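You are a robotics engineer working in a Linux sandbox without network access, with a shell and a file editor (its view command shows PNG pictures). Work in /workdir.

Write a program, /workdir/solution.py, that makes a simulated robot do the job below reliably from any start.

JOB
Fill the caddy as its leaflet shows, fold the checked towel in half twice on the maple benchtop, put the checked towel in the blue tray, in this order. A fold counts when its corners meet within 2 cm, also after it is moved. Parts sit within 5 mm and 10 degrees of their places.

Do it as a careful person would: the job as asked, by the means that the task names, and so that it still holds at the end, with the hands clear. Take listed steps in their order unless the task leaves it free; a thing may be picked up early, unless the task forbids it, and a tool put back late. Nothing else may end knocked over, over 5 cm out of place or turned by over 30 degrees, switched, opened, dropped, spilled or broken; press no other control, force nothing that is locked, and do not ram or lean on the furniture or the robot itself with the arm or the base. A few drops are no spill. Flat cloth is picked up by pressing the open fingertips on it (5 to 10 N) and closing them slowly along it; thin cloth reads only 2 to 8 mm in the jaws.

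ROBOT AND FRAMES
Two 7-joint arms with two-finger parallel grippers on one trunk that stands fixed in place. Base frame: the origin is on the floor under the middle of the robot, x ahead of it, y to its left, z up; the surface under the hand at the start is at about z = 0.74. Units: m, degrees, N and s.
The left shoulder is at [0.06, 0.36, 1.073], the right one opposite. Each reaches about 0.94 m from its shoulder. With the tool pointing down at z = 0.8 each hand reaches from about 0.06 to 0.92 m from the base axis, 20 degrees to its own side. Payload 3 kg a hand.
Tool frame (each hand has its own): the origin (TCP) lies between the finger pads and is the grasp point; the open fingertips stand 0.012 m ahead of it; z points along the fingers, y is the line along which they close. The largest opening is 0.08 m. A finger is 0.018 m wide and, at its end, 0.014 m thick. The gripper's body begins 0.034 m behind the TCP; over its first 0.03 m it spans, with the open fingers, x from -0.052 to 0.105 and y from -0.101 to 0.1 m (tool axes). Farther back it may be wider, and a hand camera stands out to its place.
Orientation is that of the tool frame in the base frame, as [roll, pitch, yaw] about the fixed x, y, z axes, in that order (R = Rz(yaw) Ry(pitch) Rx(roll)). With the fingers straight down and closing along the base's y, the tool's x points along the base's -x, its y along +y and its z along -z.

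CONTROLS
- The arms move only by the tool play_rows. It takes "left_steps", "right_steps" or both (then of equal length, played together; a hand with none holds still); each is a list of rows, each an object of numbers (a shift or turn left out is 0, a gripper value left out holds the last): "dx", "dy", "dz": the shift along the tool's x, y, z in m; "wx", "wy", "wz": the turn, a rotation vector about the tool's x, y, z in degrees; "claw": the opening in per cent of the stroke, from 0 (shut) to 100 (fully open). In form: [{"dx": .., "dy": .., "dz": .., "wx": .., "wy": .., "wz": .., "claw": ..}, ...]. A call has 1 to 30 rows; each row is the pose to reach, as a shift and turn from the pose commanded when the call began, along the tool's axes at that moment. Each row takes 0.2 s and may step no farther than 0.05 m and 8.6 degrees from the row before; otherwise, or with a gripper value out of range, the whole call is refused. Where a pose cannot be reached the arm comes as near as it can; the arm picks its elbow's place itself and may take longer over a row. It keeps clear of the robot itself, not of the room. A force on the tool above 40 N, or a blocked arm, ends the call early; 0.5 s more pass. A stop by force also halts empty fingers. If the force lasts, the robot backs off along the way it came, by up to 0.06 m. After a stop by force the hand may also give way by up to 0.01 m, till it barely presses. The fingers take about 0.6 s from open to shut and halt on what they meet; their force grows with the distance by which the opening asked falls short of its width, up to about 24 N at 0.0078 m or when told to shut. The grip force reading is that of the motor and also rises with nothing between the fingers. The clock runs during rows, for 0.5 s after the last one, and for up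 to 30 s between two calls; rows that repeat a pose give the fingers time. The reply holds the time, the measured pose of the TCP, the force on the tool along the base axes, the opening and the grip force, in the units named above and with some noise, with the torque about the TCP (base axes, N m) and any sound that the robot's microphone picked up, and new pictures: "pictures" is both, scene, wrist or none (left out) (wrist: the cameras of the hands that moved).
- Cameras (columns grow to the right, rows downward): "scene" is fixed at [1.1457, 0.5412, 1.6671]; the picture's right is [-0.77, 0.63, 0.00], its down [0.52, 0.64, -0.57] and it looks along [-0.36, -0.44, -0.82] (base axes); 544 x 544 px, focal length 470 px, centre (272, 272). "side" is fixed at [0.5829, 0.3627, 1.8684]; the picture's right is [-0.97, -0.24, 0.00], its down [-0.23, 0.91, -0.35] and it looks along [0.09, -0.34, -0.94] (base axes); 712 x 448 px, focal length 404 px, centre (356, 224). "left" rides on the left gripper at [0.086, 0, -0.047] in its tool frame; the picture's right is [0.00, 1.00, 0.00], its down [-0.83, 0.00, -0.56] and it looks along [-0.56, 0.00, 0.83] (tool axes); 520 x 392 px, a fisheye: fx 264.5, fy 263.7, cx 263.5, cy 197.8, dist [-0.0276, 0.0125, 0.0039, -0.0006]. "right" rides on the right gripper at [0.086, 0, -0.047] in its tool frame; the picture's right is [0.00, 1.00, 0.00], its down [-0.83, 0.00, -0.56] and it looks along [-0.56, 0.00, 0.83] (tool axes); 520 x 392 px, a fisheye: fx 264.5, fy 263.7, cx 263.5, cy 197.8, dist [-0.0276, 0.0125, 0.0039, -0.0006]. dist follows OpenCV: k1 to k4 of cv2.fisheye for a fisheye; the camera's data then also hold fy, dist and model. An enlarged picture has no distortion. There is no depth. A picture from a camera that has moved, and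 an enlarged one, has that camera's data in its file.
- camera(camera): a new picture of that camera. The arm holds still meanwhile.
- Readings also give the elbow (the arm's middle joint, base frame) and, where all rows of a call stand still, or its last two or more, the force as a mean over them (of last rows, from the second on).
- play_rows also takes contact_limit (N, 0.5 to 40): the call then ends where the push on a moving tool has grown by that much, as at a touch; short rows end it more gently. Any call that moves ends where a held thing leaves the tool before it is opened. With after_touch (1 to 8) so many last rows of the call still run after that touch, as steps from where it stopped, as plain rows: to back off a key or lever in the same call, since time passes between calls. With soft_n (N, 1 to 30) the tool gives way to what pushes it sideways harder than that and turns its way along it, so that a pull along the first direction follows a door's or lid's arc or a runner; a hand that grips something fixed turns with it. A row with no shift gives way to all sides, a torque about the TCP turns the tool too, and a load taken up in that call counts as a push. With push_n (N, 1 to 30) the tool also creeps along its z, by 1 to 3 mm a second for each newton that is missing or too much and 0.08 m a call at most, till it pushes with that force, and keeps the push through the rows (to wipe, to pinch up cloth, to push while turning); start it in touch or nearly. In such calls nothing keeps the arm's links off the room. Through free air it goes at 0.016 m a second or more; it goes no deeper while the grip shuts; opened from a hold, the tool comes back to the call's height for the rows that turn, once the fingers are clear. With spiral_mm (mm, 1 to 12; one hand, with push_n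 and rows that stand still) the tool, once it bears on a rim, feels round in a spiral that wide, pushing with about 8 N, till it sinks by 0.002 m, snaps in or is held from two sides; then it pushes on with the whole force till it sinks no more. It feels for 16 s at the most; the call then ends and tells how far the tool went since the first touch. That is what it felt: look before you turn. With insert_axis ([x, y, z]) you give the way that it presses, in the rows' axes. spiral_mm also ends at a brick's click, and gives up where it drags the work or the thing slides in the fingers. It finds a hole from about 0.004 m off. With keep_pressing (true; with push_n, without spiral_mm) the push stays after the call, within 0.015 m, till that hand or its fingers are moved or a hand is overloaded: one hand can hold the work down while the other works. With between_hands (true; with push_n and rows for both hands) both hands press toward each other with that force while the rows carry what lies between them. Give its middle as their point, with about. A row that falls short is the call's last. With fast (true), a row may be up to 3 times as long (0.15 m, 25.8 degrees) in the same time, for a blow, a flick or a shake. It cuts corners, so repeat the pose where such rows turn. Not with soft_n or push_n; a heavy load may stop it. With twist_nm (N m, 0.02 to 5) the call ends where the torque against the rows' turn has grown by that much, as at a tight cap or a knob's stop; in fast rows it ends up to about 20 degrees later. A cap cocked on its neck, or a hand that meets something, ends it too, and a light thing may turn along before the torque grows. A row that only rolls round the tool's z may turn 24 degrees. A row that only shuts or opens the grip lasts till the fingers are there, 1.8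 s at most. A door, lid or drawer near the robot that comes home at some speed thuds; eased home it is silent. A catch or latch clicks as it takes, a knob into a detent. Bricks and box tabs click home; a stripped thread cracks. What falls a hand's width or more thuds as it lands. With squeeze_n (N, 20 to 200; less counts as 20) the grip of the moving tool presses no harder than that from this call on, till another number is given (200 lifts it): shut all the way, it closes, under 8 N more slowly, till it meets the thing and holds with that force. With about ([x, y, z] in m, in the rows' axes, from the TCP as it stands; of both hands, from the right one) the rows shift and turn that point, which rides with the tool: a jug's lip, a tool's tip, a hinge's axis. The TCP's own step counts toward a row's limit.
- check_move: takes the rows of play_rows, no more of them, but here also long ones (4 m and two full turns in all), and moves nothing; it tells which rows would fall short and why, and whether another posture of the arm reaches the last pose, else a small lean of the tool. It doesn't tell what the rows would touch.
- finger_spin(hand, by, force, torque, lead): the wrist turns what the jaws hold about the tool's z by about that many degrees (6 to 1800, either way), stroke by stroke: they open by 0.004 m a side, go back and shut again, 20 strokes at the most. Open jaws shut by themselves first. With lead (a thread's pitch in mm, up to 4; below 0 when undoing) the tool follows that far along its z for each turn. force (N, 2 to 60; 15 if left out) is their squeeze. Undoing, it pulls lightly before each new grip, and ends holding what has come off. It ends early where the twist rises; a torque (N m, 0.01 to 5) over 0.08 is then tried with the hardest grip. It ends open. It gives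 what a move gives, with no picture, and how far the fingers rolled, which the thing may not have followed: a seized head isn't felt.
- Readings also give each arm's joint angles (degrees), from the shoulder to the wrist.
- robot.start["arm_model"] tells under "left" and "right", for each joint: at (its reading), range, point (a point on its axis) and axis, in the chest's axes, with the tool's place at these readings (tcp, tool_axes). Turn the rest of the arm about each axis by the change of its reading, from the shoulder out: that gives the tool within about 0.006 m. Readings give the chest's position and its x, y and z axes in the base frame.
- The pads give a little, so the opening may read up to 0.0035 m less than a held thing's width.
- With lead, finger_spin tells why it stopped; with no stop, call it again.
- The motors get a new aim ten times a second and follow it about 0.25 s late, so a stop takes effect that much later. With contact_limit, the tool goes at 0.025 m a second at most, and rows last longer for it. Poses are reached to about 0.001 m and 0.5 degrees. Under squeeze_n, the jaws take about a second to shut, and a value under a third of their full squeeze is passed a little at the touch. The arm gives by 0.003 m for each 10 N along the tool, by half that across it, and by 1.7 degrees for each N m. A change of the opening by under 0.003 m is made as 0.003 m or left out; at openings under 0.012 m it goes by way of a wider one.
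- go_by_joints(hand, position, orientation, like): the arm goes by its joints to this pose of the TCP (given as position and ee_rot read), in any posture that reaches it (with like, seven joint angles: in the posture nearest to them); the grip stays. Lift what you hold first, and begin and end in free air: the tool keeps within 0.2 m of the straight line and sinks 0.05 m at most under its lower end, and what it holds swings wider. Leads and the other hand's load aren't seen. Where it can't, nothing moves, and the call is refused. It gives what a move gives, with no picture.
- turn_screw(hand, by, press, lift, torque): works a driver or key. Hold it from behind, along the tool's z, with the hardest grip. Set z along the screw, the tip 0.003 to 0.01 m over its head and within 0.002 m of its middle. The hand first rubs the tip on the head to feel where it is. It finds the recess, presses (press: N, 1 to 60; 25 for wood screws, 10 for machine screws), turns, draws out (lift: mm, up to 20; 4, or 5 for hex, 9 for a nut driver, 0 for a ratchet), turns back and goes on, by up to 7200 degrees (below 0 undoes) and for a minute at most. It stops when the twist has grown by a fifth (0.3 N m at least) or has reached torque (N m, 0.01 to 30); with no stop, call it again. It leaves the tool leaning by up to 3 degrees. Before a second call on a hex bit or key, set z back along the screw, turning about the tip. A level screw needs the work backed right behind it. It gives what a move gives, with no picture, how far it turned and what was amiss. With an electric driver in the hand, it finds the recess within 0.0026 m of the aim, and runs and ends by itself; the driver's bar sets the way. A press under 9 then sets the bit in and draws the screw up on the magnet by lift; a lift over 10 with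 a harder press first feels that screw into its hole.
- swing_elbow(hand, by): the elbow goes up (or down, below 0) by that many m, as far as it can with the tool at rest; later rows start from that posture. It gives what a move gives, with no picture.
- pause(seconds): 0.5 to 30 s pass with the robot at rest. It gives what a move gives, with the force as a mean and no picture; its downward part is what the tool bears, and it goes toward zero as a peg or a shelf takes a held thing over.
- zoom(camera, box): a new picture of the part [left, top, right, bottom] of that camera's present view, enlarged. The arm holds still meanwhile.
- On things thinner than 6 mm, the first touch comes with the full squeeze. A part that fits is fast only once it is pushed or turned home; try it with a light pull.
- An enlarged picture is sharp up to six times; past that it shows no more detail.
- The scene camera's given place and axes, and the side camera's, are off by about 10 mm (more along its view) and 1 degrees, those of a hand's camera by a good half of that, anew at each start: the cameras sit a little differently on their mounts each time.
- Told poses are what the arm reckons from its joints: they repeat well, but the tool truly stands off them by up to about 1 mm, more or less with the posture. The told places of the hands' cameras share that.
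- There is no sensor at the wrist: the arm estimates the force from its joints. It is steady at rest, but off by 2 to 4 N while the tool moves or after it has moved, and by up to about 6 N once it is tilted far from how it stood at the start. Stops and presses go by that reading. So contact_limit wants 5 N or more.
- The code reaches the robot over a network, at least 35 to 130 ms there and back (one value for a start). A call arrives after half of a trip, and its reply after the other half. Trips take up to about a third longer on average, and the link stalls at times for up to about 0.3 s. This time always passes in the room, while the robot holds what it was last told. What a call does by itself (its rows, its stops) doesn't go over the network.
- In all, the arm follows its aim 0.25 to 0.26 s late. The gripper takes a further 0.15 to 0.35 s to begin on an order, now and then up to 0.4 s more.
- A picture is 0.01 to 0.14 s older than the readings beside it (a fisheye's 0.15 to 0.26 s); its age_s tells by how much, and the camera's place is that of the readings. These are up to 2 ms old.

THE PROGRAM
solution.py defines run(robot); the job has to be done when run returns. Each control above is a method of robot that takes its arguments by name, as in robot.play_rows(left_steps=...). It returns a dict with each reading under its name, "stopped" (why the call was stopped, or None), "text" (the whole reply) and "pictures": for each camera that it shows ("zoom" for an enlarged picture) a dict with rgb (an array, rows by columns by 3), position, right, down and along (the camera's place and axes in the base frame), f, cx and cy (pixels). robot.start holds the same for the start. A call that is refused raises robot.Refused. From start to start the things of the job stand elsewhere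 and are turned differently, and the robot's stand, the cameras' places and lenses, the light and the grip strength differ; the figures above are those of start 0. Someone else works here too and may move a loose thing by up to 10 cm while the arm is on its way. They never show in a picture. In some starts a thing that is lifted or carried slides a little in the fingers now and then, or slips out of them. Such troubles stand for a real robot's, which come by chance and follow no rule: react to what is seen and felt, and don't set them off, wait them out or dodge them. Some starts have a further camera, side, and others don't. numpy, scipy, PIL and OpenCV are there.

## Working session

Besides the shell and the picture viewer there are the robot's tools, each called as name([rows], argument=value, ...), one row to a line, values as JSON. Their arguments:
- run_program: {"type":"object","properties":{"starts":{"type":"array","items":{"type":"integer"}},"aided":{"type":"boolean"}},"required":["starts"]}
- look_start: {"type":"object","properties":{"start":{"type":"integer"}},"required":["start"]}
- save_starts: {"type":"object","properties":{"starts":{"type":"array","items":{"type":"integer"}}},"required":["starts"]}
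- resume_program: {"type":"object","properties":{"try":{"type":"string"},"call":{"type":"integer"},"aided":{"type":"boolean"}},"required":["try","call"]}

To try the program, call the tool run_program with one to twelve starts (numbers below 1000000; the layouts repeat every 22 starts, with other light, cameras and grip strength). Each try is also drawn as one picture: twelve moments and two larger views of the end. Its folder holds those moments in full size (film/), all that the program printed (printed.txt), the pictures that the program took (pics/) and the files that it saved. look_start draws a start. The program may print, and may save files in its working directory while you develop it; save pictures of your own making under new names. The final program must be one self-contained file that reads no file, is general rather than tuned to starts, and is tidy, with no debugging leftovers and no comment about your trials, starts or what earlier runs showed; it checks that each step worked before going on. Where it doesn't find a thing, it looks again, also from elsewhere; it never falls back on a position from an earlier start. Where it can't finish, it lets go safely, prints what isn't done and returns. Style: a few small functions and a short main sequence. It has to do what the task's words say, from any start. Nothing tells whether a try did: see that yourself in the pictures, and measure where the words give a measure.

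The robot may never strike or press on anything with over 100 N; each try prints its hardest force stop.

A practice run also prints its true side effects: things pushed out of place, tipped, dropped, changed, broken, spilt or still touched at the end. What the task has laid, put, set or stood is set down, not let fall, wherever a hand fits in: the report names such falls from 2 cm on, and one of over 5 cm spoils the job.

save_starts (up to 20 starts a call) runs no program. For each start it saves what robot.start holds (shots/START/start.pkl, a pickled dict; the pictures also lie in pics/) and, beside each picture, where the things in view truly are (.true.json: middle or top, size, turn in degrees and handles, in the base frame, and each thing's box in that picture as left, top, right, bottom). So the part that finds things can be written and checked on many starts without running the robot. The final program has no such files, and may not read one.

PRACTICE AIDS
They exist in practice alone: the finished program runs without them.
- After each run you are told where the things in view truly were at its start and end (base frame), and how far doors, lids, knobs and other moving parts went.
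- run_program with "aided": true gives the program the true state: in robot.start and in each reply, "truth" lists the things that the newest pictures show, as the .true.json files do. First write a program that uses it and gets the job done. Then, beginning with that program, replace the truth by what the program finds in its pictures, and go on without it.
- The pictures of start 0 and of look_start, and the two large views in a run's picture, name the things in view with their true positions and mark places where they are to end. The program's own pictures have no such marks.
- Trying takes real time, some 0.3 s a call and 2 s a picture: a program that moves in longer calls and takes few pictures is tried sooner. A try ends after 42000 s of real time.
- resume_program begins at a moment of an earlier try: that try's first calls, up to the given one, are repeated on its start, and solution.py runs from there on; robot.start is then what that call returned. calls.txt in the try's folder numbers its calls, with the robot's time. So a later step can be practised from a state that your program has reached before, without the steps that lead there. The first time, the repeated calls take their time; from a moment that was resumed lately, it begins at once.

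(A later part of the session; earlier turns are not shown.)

```bash
cd /workdir; cat dev/mk.sh; ls dev; wc dev/p*.py
```

```text
#!/bin/bash
# mk.sh [x-file]: no argument = final program; else logging + that experiment
cd /workdir/dev
python - "$@" <<'PY'
import sys, glob, ast
files = sorted(glob.glob('p[0-9]_*.py')) + (['dbg.py'] + sys.argv[1:] if sys.argv[1:] else [])
text = '\n\n\n'.join(open(f).read().strip('\n') for f in files) + '\n'
ast.parse(text); open('../solution.py', 'w').write(text); print(text.count('\n'), 'lines')
PY
base.py
cloth0.py
cloth1.py
cloth2.py
crop.py
dbg.py
dm.py
e1.py
e10.py
e11.py
e12.py
e13.py
e14.py
e15.py
e16.py
e17.py
e18.py
e19.py
e2.py
e20.py
e21.py
e22.py
e23.py
e24.py
e25.py
e26.py
e27.py
e28.py
e29.py
e3.py
e30.py
e31.py
e32.py
e33.py
e34.py
e35.py
e36.py
e4.py
e5.py
e6.py
e7.py
e8.py
e9.py
ends.py
k2.py
kin.py
known.py
mk.sh
mont.py
mounts.pkl
old_p4_067.txt
old_p4_080.txt
ortho.py
ortho1.py
ortho2.py
p0_head.py
p1_arms.py
p2_see.py
p3_caddy.py
p4_towel.py
p5_main.py
plan1.py
res.py
see.py
stacks.py
sum.sh
sum2.sh
t1.py
t10.py
t11.py
t12.py
t13.py
t14.py
t15.py
t16.py
t17.py
t18.py
t19.py
t2.py
t20.py
t21.py
t3.py
t4.py
t5.py
t6.py
t7.py
t8.py
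t9.py
tails.py
top.py
x1.py
x10.py
x11.py
x12.py
x13.py
x14.py
x2.py
x3.py
x4.py
x5.py
x6.py
x7.py
x8.py
x9.py
xr.py
   35   100   759 dev/p0_head.py
  128   693  6231 dev/p1_arms.py
  236  1539 12671 dev/p2_see.py
  242  1494 11667 dev/p3_caddy.py
  323  2303 17586 dev/p4_towel.py
   39   143  1360 dev/p5_main.py
   53   169  3596 dev/plan1.py
 1056  6441 53870 total
```

```bash
cd /workdir; cat dev/p0.py dev/p1.py
```

```text
cat: dev/p0.py: No such file or directory
cat: dev/p1.py: No such file or directory
```

```bash
cd /workdir; cat dev/p0_head.py dev/p1_arms.py dev/p2_see.py
```

```text
"""Fills the seasoning caddy, folds the checked towel in half twice and lays it in the blue tray."""
from collections import namedtuple
from itertools import product

import cv2
import numpy as np
from scipy.optimize import least_squares
from scipy.spatial.transform import Rotation

BENCH = 0.74
SIDE = {"left": 1, "right": -1}


class Mishap(Exception):
    """A step did not work."""


class Slip(Mishap):
    """The robot felt something leave the jaws."""


def expect(condition, complaint):
    if not condition:
        raise Mishap(complaint)


def turn(angle):
    c, s = np.cos(np.radians(angle)), np.sin(np.radians(angle))
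    return np.array([[c, -s], [s, c]])


def wrap(angle, period=360):
    return (angle + period / 2) % period - period / 2


# The arms. A pose is x, y, z, yaw, pitch, roll; at zero angles the fingers point down, the camera toward the robot.


def rotation(pose):
    return Rotation.from_euler("ZYX", np.asarray(pose, float)[..., 3:] + [180, 0, 180], degrees=True)


def raised(pose, height):
    return np.add(pose, [0, 0, height, 0, 0, 0])


def at_height(pose, z):
    return raised(pose, z - pose[2])


def within_turn(hand, yaw):
    """The same yaw, counted within the range that the hand's wrist can turn through."""
    return wrap(yaw + 45 * SIDE[hand]) - 45 * SIDE[hand]


def spare_reach(hand, pose):
    fingers = rotation(pose).apply([0, 0, 1])
    arm = np.asarray(pose)[..., :3] - 0.207 * fingers - [0.06, 0.36 * SIDE[hand], 1.073]
    return 0.712 - np.hypot((arm * fingers).sum(-1), np.linalg.norm(np.cross(arm, fingers), axis=-1) - 0.088)


def claw(opening):
    return min(float(opening) / 0.0008, 100.0)


def finger(opening, side):
    """Points on a finger, in the tool's frame."""
    outline = [(0, 0.012), (0.014, 0.012), (0.014, -0.004), (0.02, -0.013), (0.026, -0.022), (0.026, -0.034)]
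    return np.array([[x, side * (opening / 2 + y), z] for x in (-0.01, 0, 0.01) for y, z in outline])


def gripper(opening):
    """Points on the fingers, the gripper's body, its camera and the wrist, in the tool's frame."""
    body = [*product((-0.019, 0, 0.019), np.linspace(-0.1, 0.1, 17), [-0.034]),
            *product((-0.024, 0.024), np.linspace(-0.1, 0.1, 11), [-0.07]),
            *product((-0.055, -0.03), (-0.018, 0, 0.018), (-0.046, -0.083, -0.12, -0.16))]
    camera = [[x, y, z] for y in (-0.014, 0, 0.014) for x, z in ((0.098, -0.049), (0.077, -0.062), (0.111, -0.07))]
    return np.vstack([finger(opening, 1), finger(opening, -1), body, camera])


class Arms:
    def __init__(self, robot):
        self.robot, self.reading, self.aims, self.woods = robot, robot.start, {}, {}
        self.mounts = {hand: np.zeros(6) for hand in SIDE}

    def call(self, control, **arguments):
        try:
            reply = getattr(self.robot, control)(**arguments)
        except self.robot.Refused as refusal:
            raise Mishap(f"{control} was refused: {refusal}")
        self.reading = {**self.reading, **reply}
        return reply

    def pose(self, hand):
        roll, pitch, yaw = self.reading[hand + "_ee_rot"]
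        pose = np.r_[self.reading[hand + "_position"], within_turn(hand, yaw - 180), pitch, wrap(roll - 180)]
        aim = self.aims.get(hand, pose)
        return np.r_[pose[:3], aim[3:]] if (rotation(aim).inv() * rotation(pose)).magnitude() < 0.035 else pose

    def width(self, hand):
        return self.reading[hand + "_gripper_width"]

    def rows(self, hand, path, opening):
        back = Rotation.from_euler("xyz", self.reading[hand + "_ee_rot"], degrees=True).inv()
        steps = np.c_[back.apply(path[:, :3] - self.pose(hand)[:3]), (back * rotation(path)).as_rotvec(degrees=True)]
        self.aims[hand] = path[-1]
        jaws = {} if opening is None else {"claw": claw(opening)}
        return [dict(zip(("dx", "dy", "dz", "wx", "wy", "wz"), step), **jaws) for step in steps.tolist()]

    def move(self, routes, step=0.04, opening=None, hold=0, **feel):
        """Takes the hands through their poses together. With a contact limit, tells whether they touched something."""
        routes = {hand: np.vstack([self.pose(hand), route]) for hand, route in routes.items()}
        legs = np.abs(np.diff(list(routes.values()), axis=1))
        counts = np.maximum(np.linalg.norm(legs[..., :3], axis=-1) / step, legs[..., 3:].sum(-1) / 7.5).max(0)
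        times = np.concatenate([leg + np.linspace(0, 1, int(count) + 2)[1:] for leg, count in enumerate(counts)]
                               + [[len(counts)] * hold])
        for first in range(0, len(times), 30):
            paths = {hand: np.transpose([np.interp(times[first:first + 30], range(len(route)), c) for c in route.T])
                     for hand, route in routes.items()}
            steps = {hand + "_steps": self.rows(hand, path, opening) for hand, path in paths.items()}
            stop = self.call("play_rows", **steps, **feel)["stopped"]
            if stop and "left the tool" in stop:
                raise Slip("something has slipped out of the jaws")
            if stop:
                expect(feel, stop)
                return True
            for hand, path in paths.items():
                if np.linalg.norm(self.pose(hand)[:3] - path[-1, :3]) > 0.015:
                    self.swing(hand, self.pose(hand), list(self.reading[hand + "_joint angles"]))
                    raise Mishap(f"the {hand} hand fell short")
        return False

    def swing(self, hand, pose, posture):
        self.aims[hand] = np.array(pose, float)
        stop = self.call("go_by_joints", hand=hand, position=self.aims[hand][:3].tolist(), like=posture,
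                         orientation=rotation(pose).as_euler("xyz", degrees=True).tolist())["stopped"]
        expect(not stop, stop)

    def park(self, hand):
        self.swing(hand, [0.5, 0.45 * SIDE[hand], 1.03, 0, 0, 0], [0, 0, 0, 125, 0, 58, 0])

    def grip(self, hands, opening):
        steps = {hand + "_steps": [{"claw": claw(opening)}] * 2 for hand in hands}
        if self.call("play_rows", **steps)["stopped"]:
            self.call("play_rows", **steps)

    def look(self, hand):
        pose, picture = self.pose(hand), self.call("camera", camera=hand)["pictures"][hand]
        fingers = [np.vstack([finger(self.width(hand), side), [[0.012, side * 0.07, -0.06]]]) for side in (1, -1)]
        fingers = [rotation(pose).apply(points) + pose[:3] for points in fingers]
        view = View(picture, self.mounts[hand], fingers, self.woods.get(hand))
        self.woods.setdefault(hand, view.wood)
        return view

    def overlook(self, hand, y):
        """Views down on a part of the bench, from different places and with the camera turned and tilted."""
        views = []
        for x, yaw, pitch in ((0.7, -80, -30), (0.72, 0, 12), (0.645, 0, -20), (0.695, 90, -30), (0.74, 170, -30)):
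            self.move({hand: [[x, y, 0.98, -SIDE[hand] * yaw, pitch, 0]]}, opening=0.08, hold=2)
            views.append(self.look(hand))
        return views


# The things' shapes, given in mm. A spot is x, y, height above the bench, heading, tilt and twist.

Shape = namedtuple("Shape", "lines solid colour symmetry lettered", defaults=[False])
Find = namedtuple("Find", "spot quality")


def rectangle(length, width, z, x=0, y=0, corner=0):
    angles = np.radians(np.arange(5, 360, 10))
    around = np.c_[np.cos(angles), np.sin(angles)]
    xy = np.sign(around) * [length / 2 - corner, width / 2 - corner] + corner * around + [x, y]
    return np.c_[xy, np.full(len(xy), z)] / 1000


def ring(diameter, z, x=0, y=0):
    return rectangle(diameter, diameter, z, x, y, diameter / 2)


def pot(sections, colour, symmetry=1):
    return Shape(sections[-1:], np.vstack(sections), colour, symmetry)


def scoop(length, bowl, height, colour):
    middle = (bowl - length) / 2
    lines = [ring(bowl - 3.5, height + 0.5, middle), rectangle(length - bowl, 13, height - 1.5, bowl / 2)]
    return Shape(lines, np.vstack([ring(bowl - 1, z, middle) for z in (0, height)]), colour, 360, True)


ANY = (-9, 9)
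PALE = ((-0.1, 1), (-0.2, -0.08), (0.15, 0.3))
SHAPES = {
    "mustard pot": pot([ring(52, 0), ring(53.5, 56), ring(50.5, 76.5)], (ANY, (-0.15, 0.1), (-2, -0.27))),
    "cayenne tin": pot([rectangle(29, 42, 0), rectangle(29.6, 42, 78)], (ANY, (0.5, 2), (-0.2, 0.2)), 180),
    "cornstarch shaker": pot([ring(48, 0), ring(48, 86.5)], PALE),
    "salt shaker": pot([ring(33.5, 0), ring(34.4, 40), ring(28.7, 66)], PALE),
    "tablespoon": scoop(90, 37, 20, ((-3, -0.3), (-0.2, 0), (0.05, 0.4))),
    "teaspoon": scoop(79, 26, 16, ((-3, 0.1), (0.25, 1.2), (-2, -0.1))),
    "caddy": Shape([rectangle(260, 76, 26, 0, 30), rectangle(260, 60, 12, 0, -38), ring(59, 26, -89.6, 30),
                    rectangle(36, 49.5, 26, -25.5, 30), ring(54.4, 26, 36.6, 30), ring(40.6, 26, 100.5, 30),
                    ring(40.4, 12, -90.3, -40), rectangle(11, 18.5, 12, -21.1, -40), ring(31, 12, 36.3, -40),
                    rectangle(11, 18.5, 12, 100.2, -40)], None, (ANY, (0.06, 0.2), (-0.2, -0.05)), 360),
    "tray": Shape([rectangle(275, 235, 20, corner=17)], None, (ANY, (-2, -0.25), (0.35, 2)), 180),
}


def placed(points, spot):
    return Rotation.from_euler("ZYZ", spot[3:], degrees=True).apply(points) + spot[:3] + [0, 0, BENCH]


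def along(loop, gap=0.003):
    """Evenly spaced points on a closed line, each with a neighbour a little further on."""
    loop = np.vstack([loop, loop[0]])
    run = np.r_[0, np.cumsum(np.linalg.norm(np.diff(loop, axis=0), axis=1))]
    at = np.arange(gap / 2, run[-1], gap)
    return np.stack([np.transpose([np.interp(at + ahead, run, c) for c in loop.T]) for ahead in (0, 0.0005)], 1)


def field(x0, x1, y0, y1, cell):
    return np.stack(np.meshgrid(np.arange(x0, x1, cell), np.arange(y0, y1, cell), indexing="ij"), -1)


def hull(points):
    return cv2.convexHull(points.astype(np.float32), clockwise=True, returnPoints=False)[:, 0]


# Seeing

WIDE = (0.012, 0.008, 0.005, 0.003, 0.002, 0.0015)  # how far from a shape's lines edges are sought, round by round


class View:
    """A hand camera's picture. Its colours are brightness, redness and blueness against the bench's wood."""

    def __init__(self, picture, mount, fingers, usual_wood=None):
        self.picture, self.mount, self.wood = picture, mount, 0
        self.axes = np.array([picture[axis] for axis in ("right", "down", "along")])
        self.logs = cv2.GaussianBlur(np.log(picture["rgb"].astype(np.float32) + 10), (0, 0), 0.8)
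        rows, columns = np.indices(self.logs.shape[:2])
        hidden = (np.hypot(columns - picture["cx"], rows - picture["cy"]) > picture["f"]).astype(np.uint8)
        for points in fingers:
            cv2.fillConvexPoly(hidden, cv2.convexHull(self.pixels(points).astype(np.int32)), 1)
        self.logs[cv2.dilate(hidden, np.ones((11, 11))) > 0] = np.nan
        bench = self.chart(field(0.55, 1.02, -0.68, 0.68, 0.006), 0).reshape(-1, 3)
        bench = bench[bench[:, 1] > bench[:, 2] + 0.12]
        self.wood = np.median(bench, 0) if usual_wood is None else usual_wood
        for reach in (0.1, 0.06):
            self.wood = np.median(bench[np.linalg.norm((bench - self.wood)[:, 1:], axis=1) < reach], 0)

    def local(self, points):
        told = (points - self.picture["position"]) @ self.axes.T
        return (told - self.mount[:3]) @ Rotation.from_rotvec(self.mount[3:]).as_matrix()

    def pixels(self, points):
        lens, local = self.picture, self.local(points)
        across = np.linalg.norm(local[..., :2], axis=-1, keepdims=True) + 1e-9
        angle = np.minimum(np.arctan2(across, local[..., 2:]), 1.5)
        radius = angle * np.polyval(np.r_[lens["dist"][::-1], 1], angle ** 2)
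        return local[..., :2] / across * radius * [lens["f"], lens["fy"]] + [lens["cx"], lens["cy"]]

    def sample(self, pixels):
        return cv2.remap(self.logs, pixels.astype(np.float32), None, cv2.INTER_LINEAR, borderValue=[np.nan] * 3)

    def chart(self, grid, height):
        """The colours on a level plane at that height above the bench."""
        red, green, blue = np.moveaxis(self.sample(self.pixels(np.insert(grid, 2, BENCH + height, -1))), -1, 0)
        return np.stack([green, red - green, blue - green], -1) - self.wood


def likeness(chart, colour):
    return np.exp(-(((chart - np.clip(chart, *np.transpose(colour))) / [0.2, 0.06, 0.06]) ** 2).sum(-1))


def clues(charts, colour):
    """Where the charts have edges, by their doubled angle, and where they have the colour."""
    dx, dy = np.gradient(charts + charts[..., :1] * [0, 1, 1], axis=(1, 2))
    edge = np.stack([(dx ** 2 - dy ** 2).sum(-1), (2 * dx * dy).sum(-1)])
    layers = np.array([*edge / (np.hypot(*edge) + 0.01), likeness(charts, colour)], np.float32)
    layers = np.nansum(layers, 1) / np.maximum(np.isfinite(layers).sum(1), len(charts) / 2)
    return [cv2.GaussianBlur(layer, (0, 0), 0.8) for layer in layers.astype(np.float32)]


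def stencil(lines, heading):
    """The clues that level lines, given in cells, leave at this heading."""
    half = int(max(np.linalg.norm(line[..., :2], axis=-1).max() for line in lines)) + 2
    kernel = np.zeros((3, 2 * half + 1, 2 * half + 1), np.float32)
    for line in lines:
        points = line[..., :2] @ turn(heading).T
        cells = np.round(points[:, 0] + half).astype(np.int32)
        normals = -np.exp(2j * np.angle((points[:, 1] - points[:, 0]) @ [1, 1j]))
        kernel[:2, cells[:, 0], cells[:, 1]] = normals.real, normals.imag
        cv2.fillPoly(kernel[2], [cells[:, ::-1].copy()], 1)
    kernel[2] *= sum(map(len, lines)) / kernel[2].sum()
    return kernel


def level_lines(shape, stance):
    if not stance[1]:
        return [line + [0, 0, stance[0]] for line in shape.lines]
    solid = placed(shape.solid, np.r_[0, 0, 0, 0, stance[1:]])[:, :2]
    return [np.insert(solid[hull(solid)], 2, stance[0], 1)]


def search(shape, views, area, stance, count):
    """The spots in the area where the shape shows best, in a stance of height, tilt and twist."""
    cell, stride = (0.004, 4) if shape.solid is None else (0.002, 8)
    grid, levels, headings = field(*area, cell), {}, range(0, 360 if stance[1] else shape.symmetry, stride)
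    for line in level_lines(shape, stance):
        levels.setdefault(line[0, 2], []).append(along(line, cell) / cell)
    seen = {z: clues(np.array([view.chart(grid, z) for view in views]), shape.colour) for z in levels}
    scores = np.array([sum(cv2.filter2D(layer, -1, kernel, borderType=cv2.BORDER_CONSTANT)
                           for z in levels for layer, kernel in zip(seen[z], stencil(levels[z], heading)))
                       for heading in headings])
    for _ in range(count):
        best, row, column = np.unravel_index(scores.argmax(), scores.shape)
        yield np.r_[grid[row, column], stance[0], headings[best], stance[1:]]
        scores[:, np.linalg.norm(grid - grid[row, column], axis=-1) < 0.015] = -np.inf


def edges(shape, spot, view, reach):
    """Points of the shape's lines and outline, their normals in the picture, the edges seen by them, and their count."""
    loops = [] if spot[4] else list(shape.lines)
    if shape.solid is not None:
        local = view.local(placed(shape.solid, spot))
        loops.append(shape.solid[hull(local[:, :2] / local[:, 2:])])
    points = np.vstack([along(loop) for loop in loops])
    here, ahead = view.pixels(placed(points[:, 0], spot)), view.pixels(placed(points[:, 1], spot))
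    normals = (ahead - here) @ turn(-90)
    normals /= np.linalg.norm(normals, axis=1, keepdims=True) + 1e-9
    scale = view.picture["f"] / np.linalg.norm(placed(points[:, 0], spot).mean(0) - view.picture["position"])
    shifts = np.linspace(-1, 1, 25)
    across = here[:, None] + (reach * scale + 1) * shifts[:, None] * normals[:, None]
    outward = view.sample(across + normals[:, None]) - view.sample(across - normals[:, None])
    contrast = np.linalg.norm(outward, axis=-1) * (outward[..., 2] > 0 if shape.lettered else 1)
    peaks = (contrast[:, 1:-1] > np.maximum(contrast[:, :-2], 0.09)) & (contrast[:, 1:-1] >= contrast[:, 2:])
    merit = np.where(peaks, np.sqrt(contrast[:, 1:-1]) * (1.3 - shifts[1:-1] ** 2), 0)
    found, seen = peaks.any(1), across[np.arange(len(across)), merit.argmax(1) + 1]
    return points[found, 0], normals[found] / scale, seen[found], np.isfinite(contrast[:, 12]).sum()


def misses(matches, spot, views):
    return np.concatenate([((view.pixels(placed(points, spot)) - seen) * normals).sum(1)
                           for (points, normals, seen, _), view in zip(matches, views)])


def tint(shape, spot, views):
    """How much of the shape's top has its colour."""
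    line = along(level_lines(shape, spot[[2, 4, 5]])[0])[:, 0]
    inside = (line.mean(0) + np.multiply.outer([0.4, 0.8], line - line.mean(0)))[..., :2] @ turn(spot[3]).T + spot[:2]
    alike = np.array([likeness(view.chart(inside, line[0, 2]), shape.colour) for view in views])
    return np.nansum(alike) / max(np.isfinite(alike).sum(), 20)


def fit(shape, spot, views, free_height=False, reaches=WIDE[2:], tinted=True):
    """The spot refined on the edges in the views, and how well edges and colour bear it out, from 0 to 1."""
    units = np.array([1, 1, free_height, 1000 * (shape.symmetry > 1 or spot[4] > 0), 0, 0])
    for reach in reaches:
        matches = [edges(shape, spot, view, reach) for view in views]
        result = least_squares(lambda step: np.r_[0.3 * step, misses(matches, spot + step * units, views)],
                               np.zeros(6), loss="cauchy", f_scale=reach / 3, gtol=1e-12)
        spot = spot + result.x * units
    share = (np.abs(result.fun[6:]) < 0.0012).sum() / max(sum(match[3] for match in matches), 30)
    return Find(spot, share * min(2 * tint(shape, spot, views), 1) if tinted else share)


def find(shape, views, area, stances=((0, 0, 0),), **options):
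    return max((fit(shape, spot, views, **options) for stance in stances for spot in search(shape, views, area, stance, 3)),
               key=lambda found: found.quality)


def adjust(spots, matches, views, reach):
    """Corrects the mount of the views' camera, and the spots of the matched things, until they suit the matches."""
    mount, before = views[0].mount, np.array([spots[name] for name in matches])
    units = np.array([[1, 1, 0, 1000 * (SHAPES[name].symmetry > 1), 0, 0] for name in matches])

    def errors(values):
        mount[:] = values[:6]
        spots.update(zip(matches, before + values[6:].reshape(-1, 6) * units))
        return np.concatenate([0.1 * values] + [misses(matches[name], spots[name], views) for name in matches])

    errors(least_squares(errors, np.r_[mount, np.zeros(units.size)], loss="cauchy", f_scale=reach / 3, gtol=1e-12).x)


def refine(spots, names, views):
    for reach in WIDE[2:]:
        matches = {name: [edges(SHAPES[name], spots[name], view, reach) for view in views] for name in names}
        adjust(spots, matches, views, reach)


def calibrate(spots, name, views, area):
    """Finds the thing in each view alone, and corrects the camera's mount until the views agree on one spot."""
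    shape, stances = SHAPES[name], [(-0.01, 0, 0), (0.01, 0, 0)]
    views[0].mount[:] = 0
    finds = [find(shape, [view], area, stances, free_height=True, reaches=WIDE[1:-1]) for view in views]
    spots[name] = max(finds, key=lambda found: found.quality).spot * [1, 1, 0, 1, 0, 0]
    alone = [np.r_[spot[:3], spots[name][3] + wrap(spot[3] - spots[name][3], shape.symmetry), 0, 0] for spot, _ in finds]
    adjust(spots, {name: [edges(shape, spot, view, 0.002) for spot, view in zip(alone, views)]}, views, 0.012)
    refine(spots, [name], views)
```

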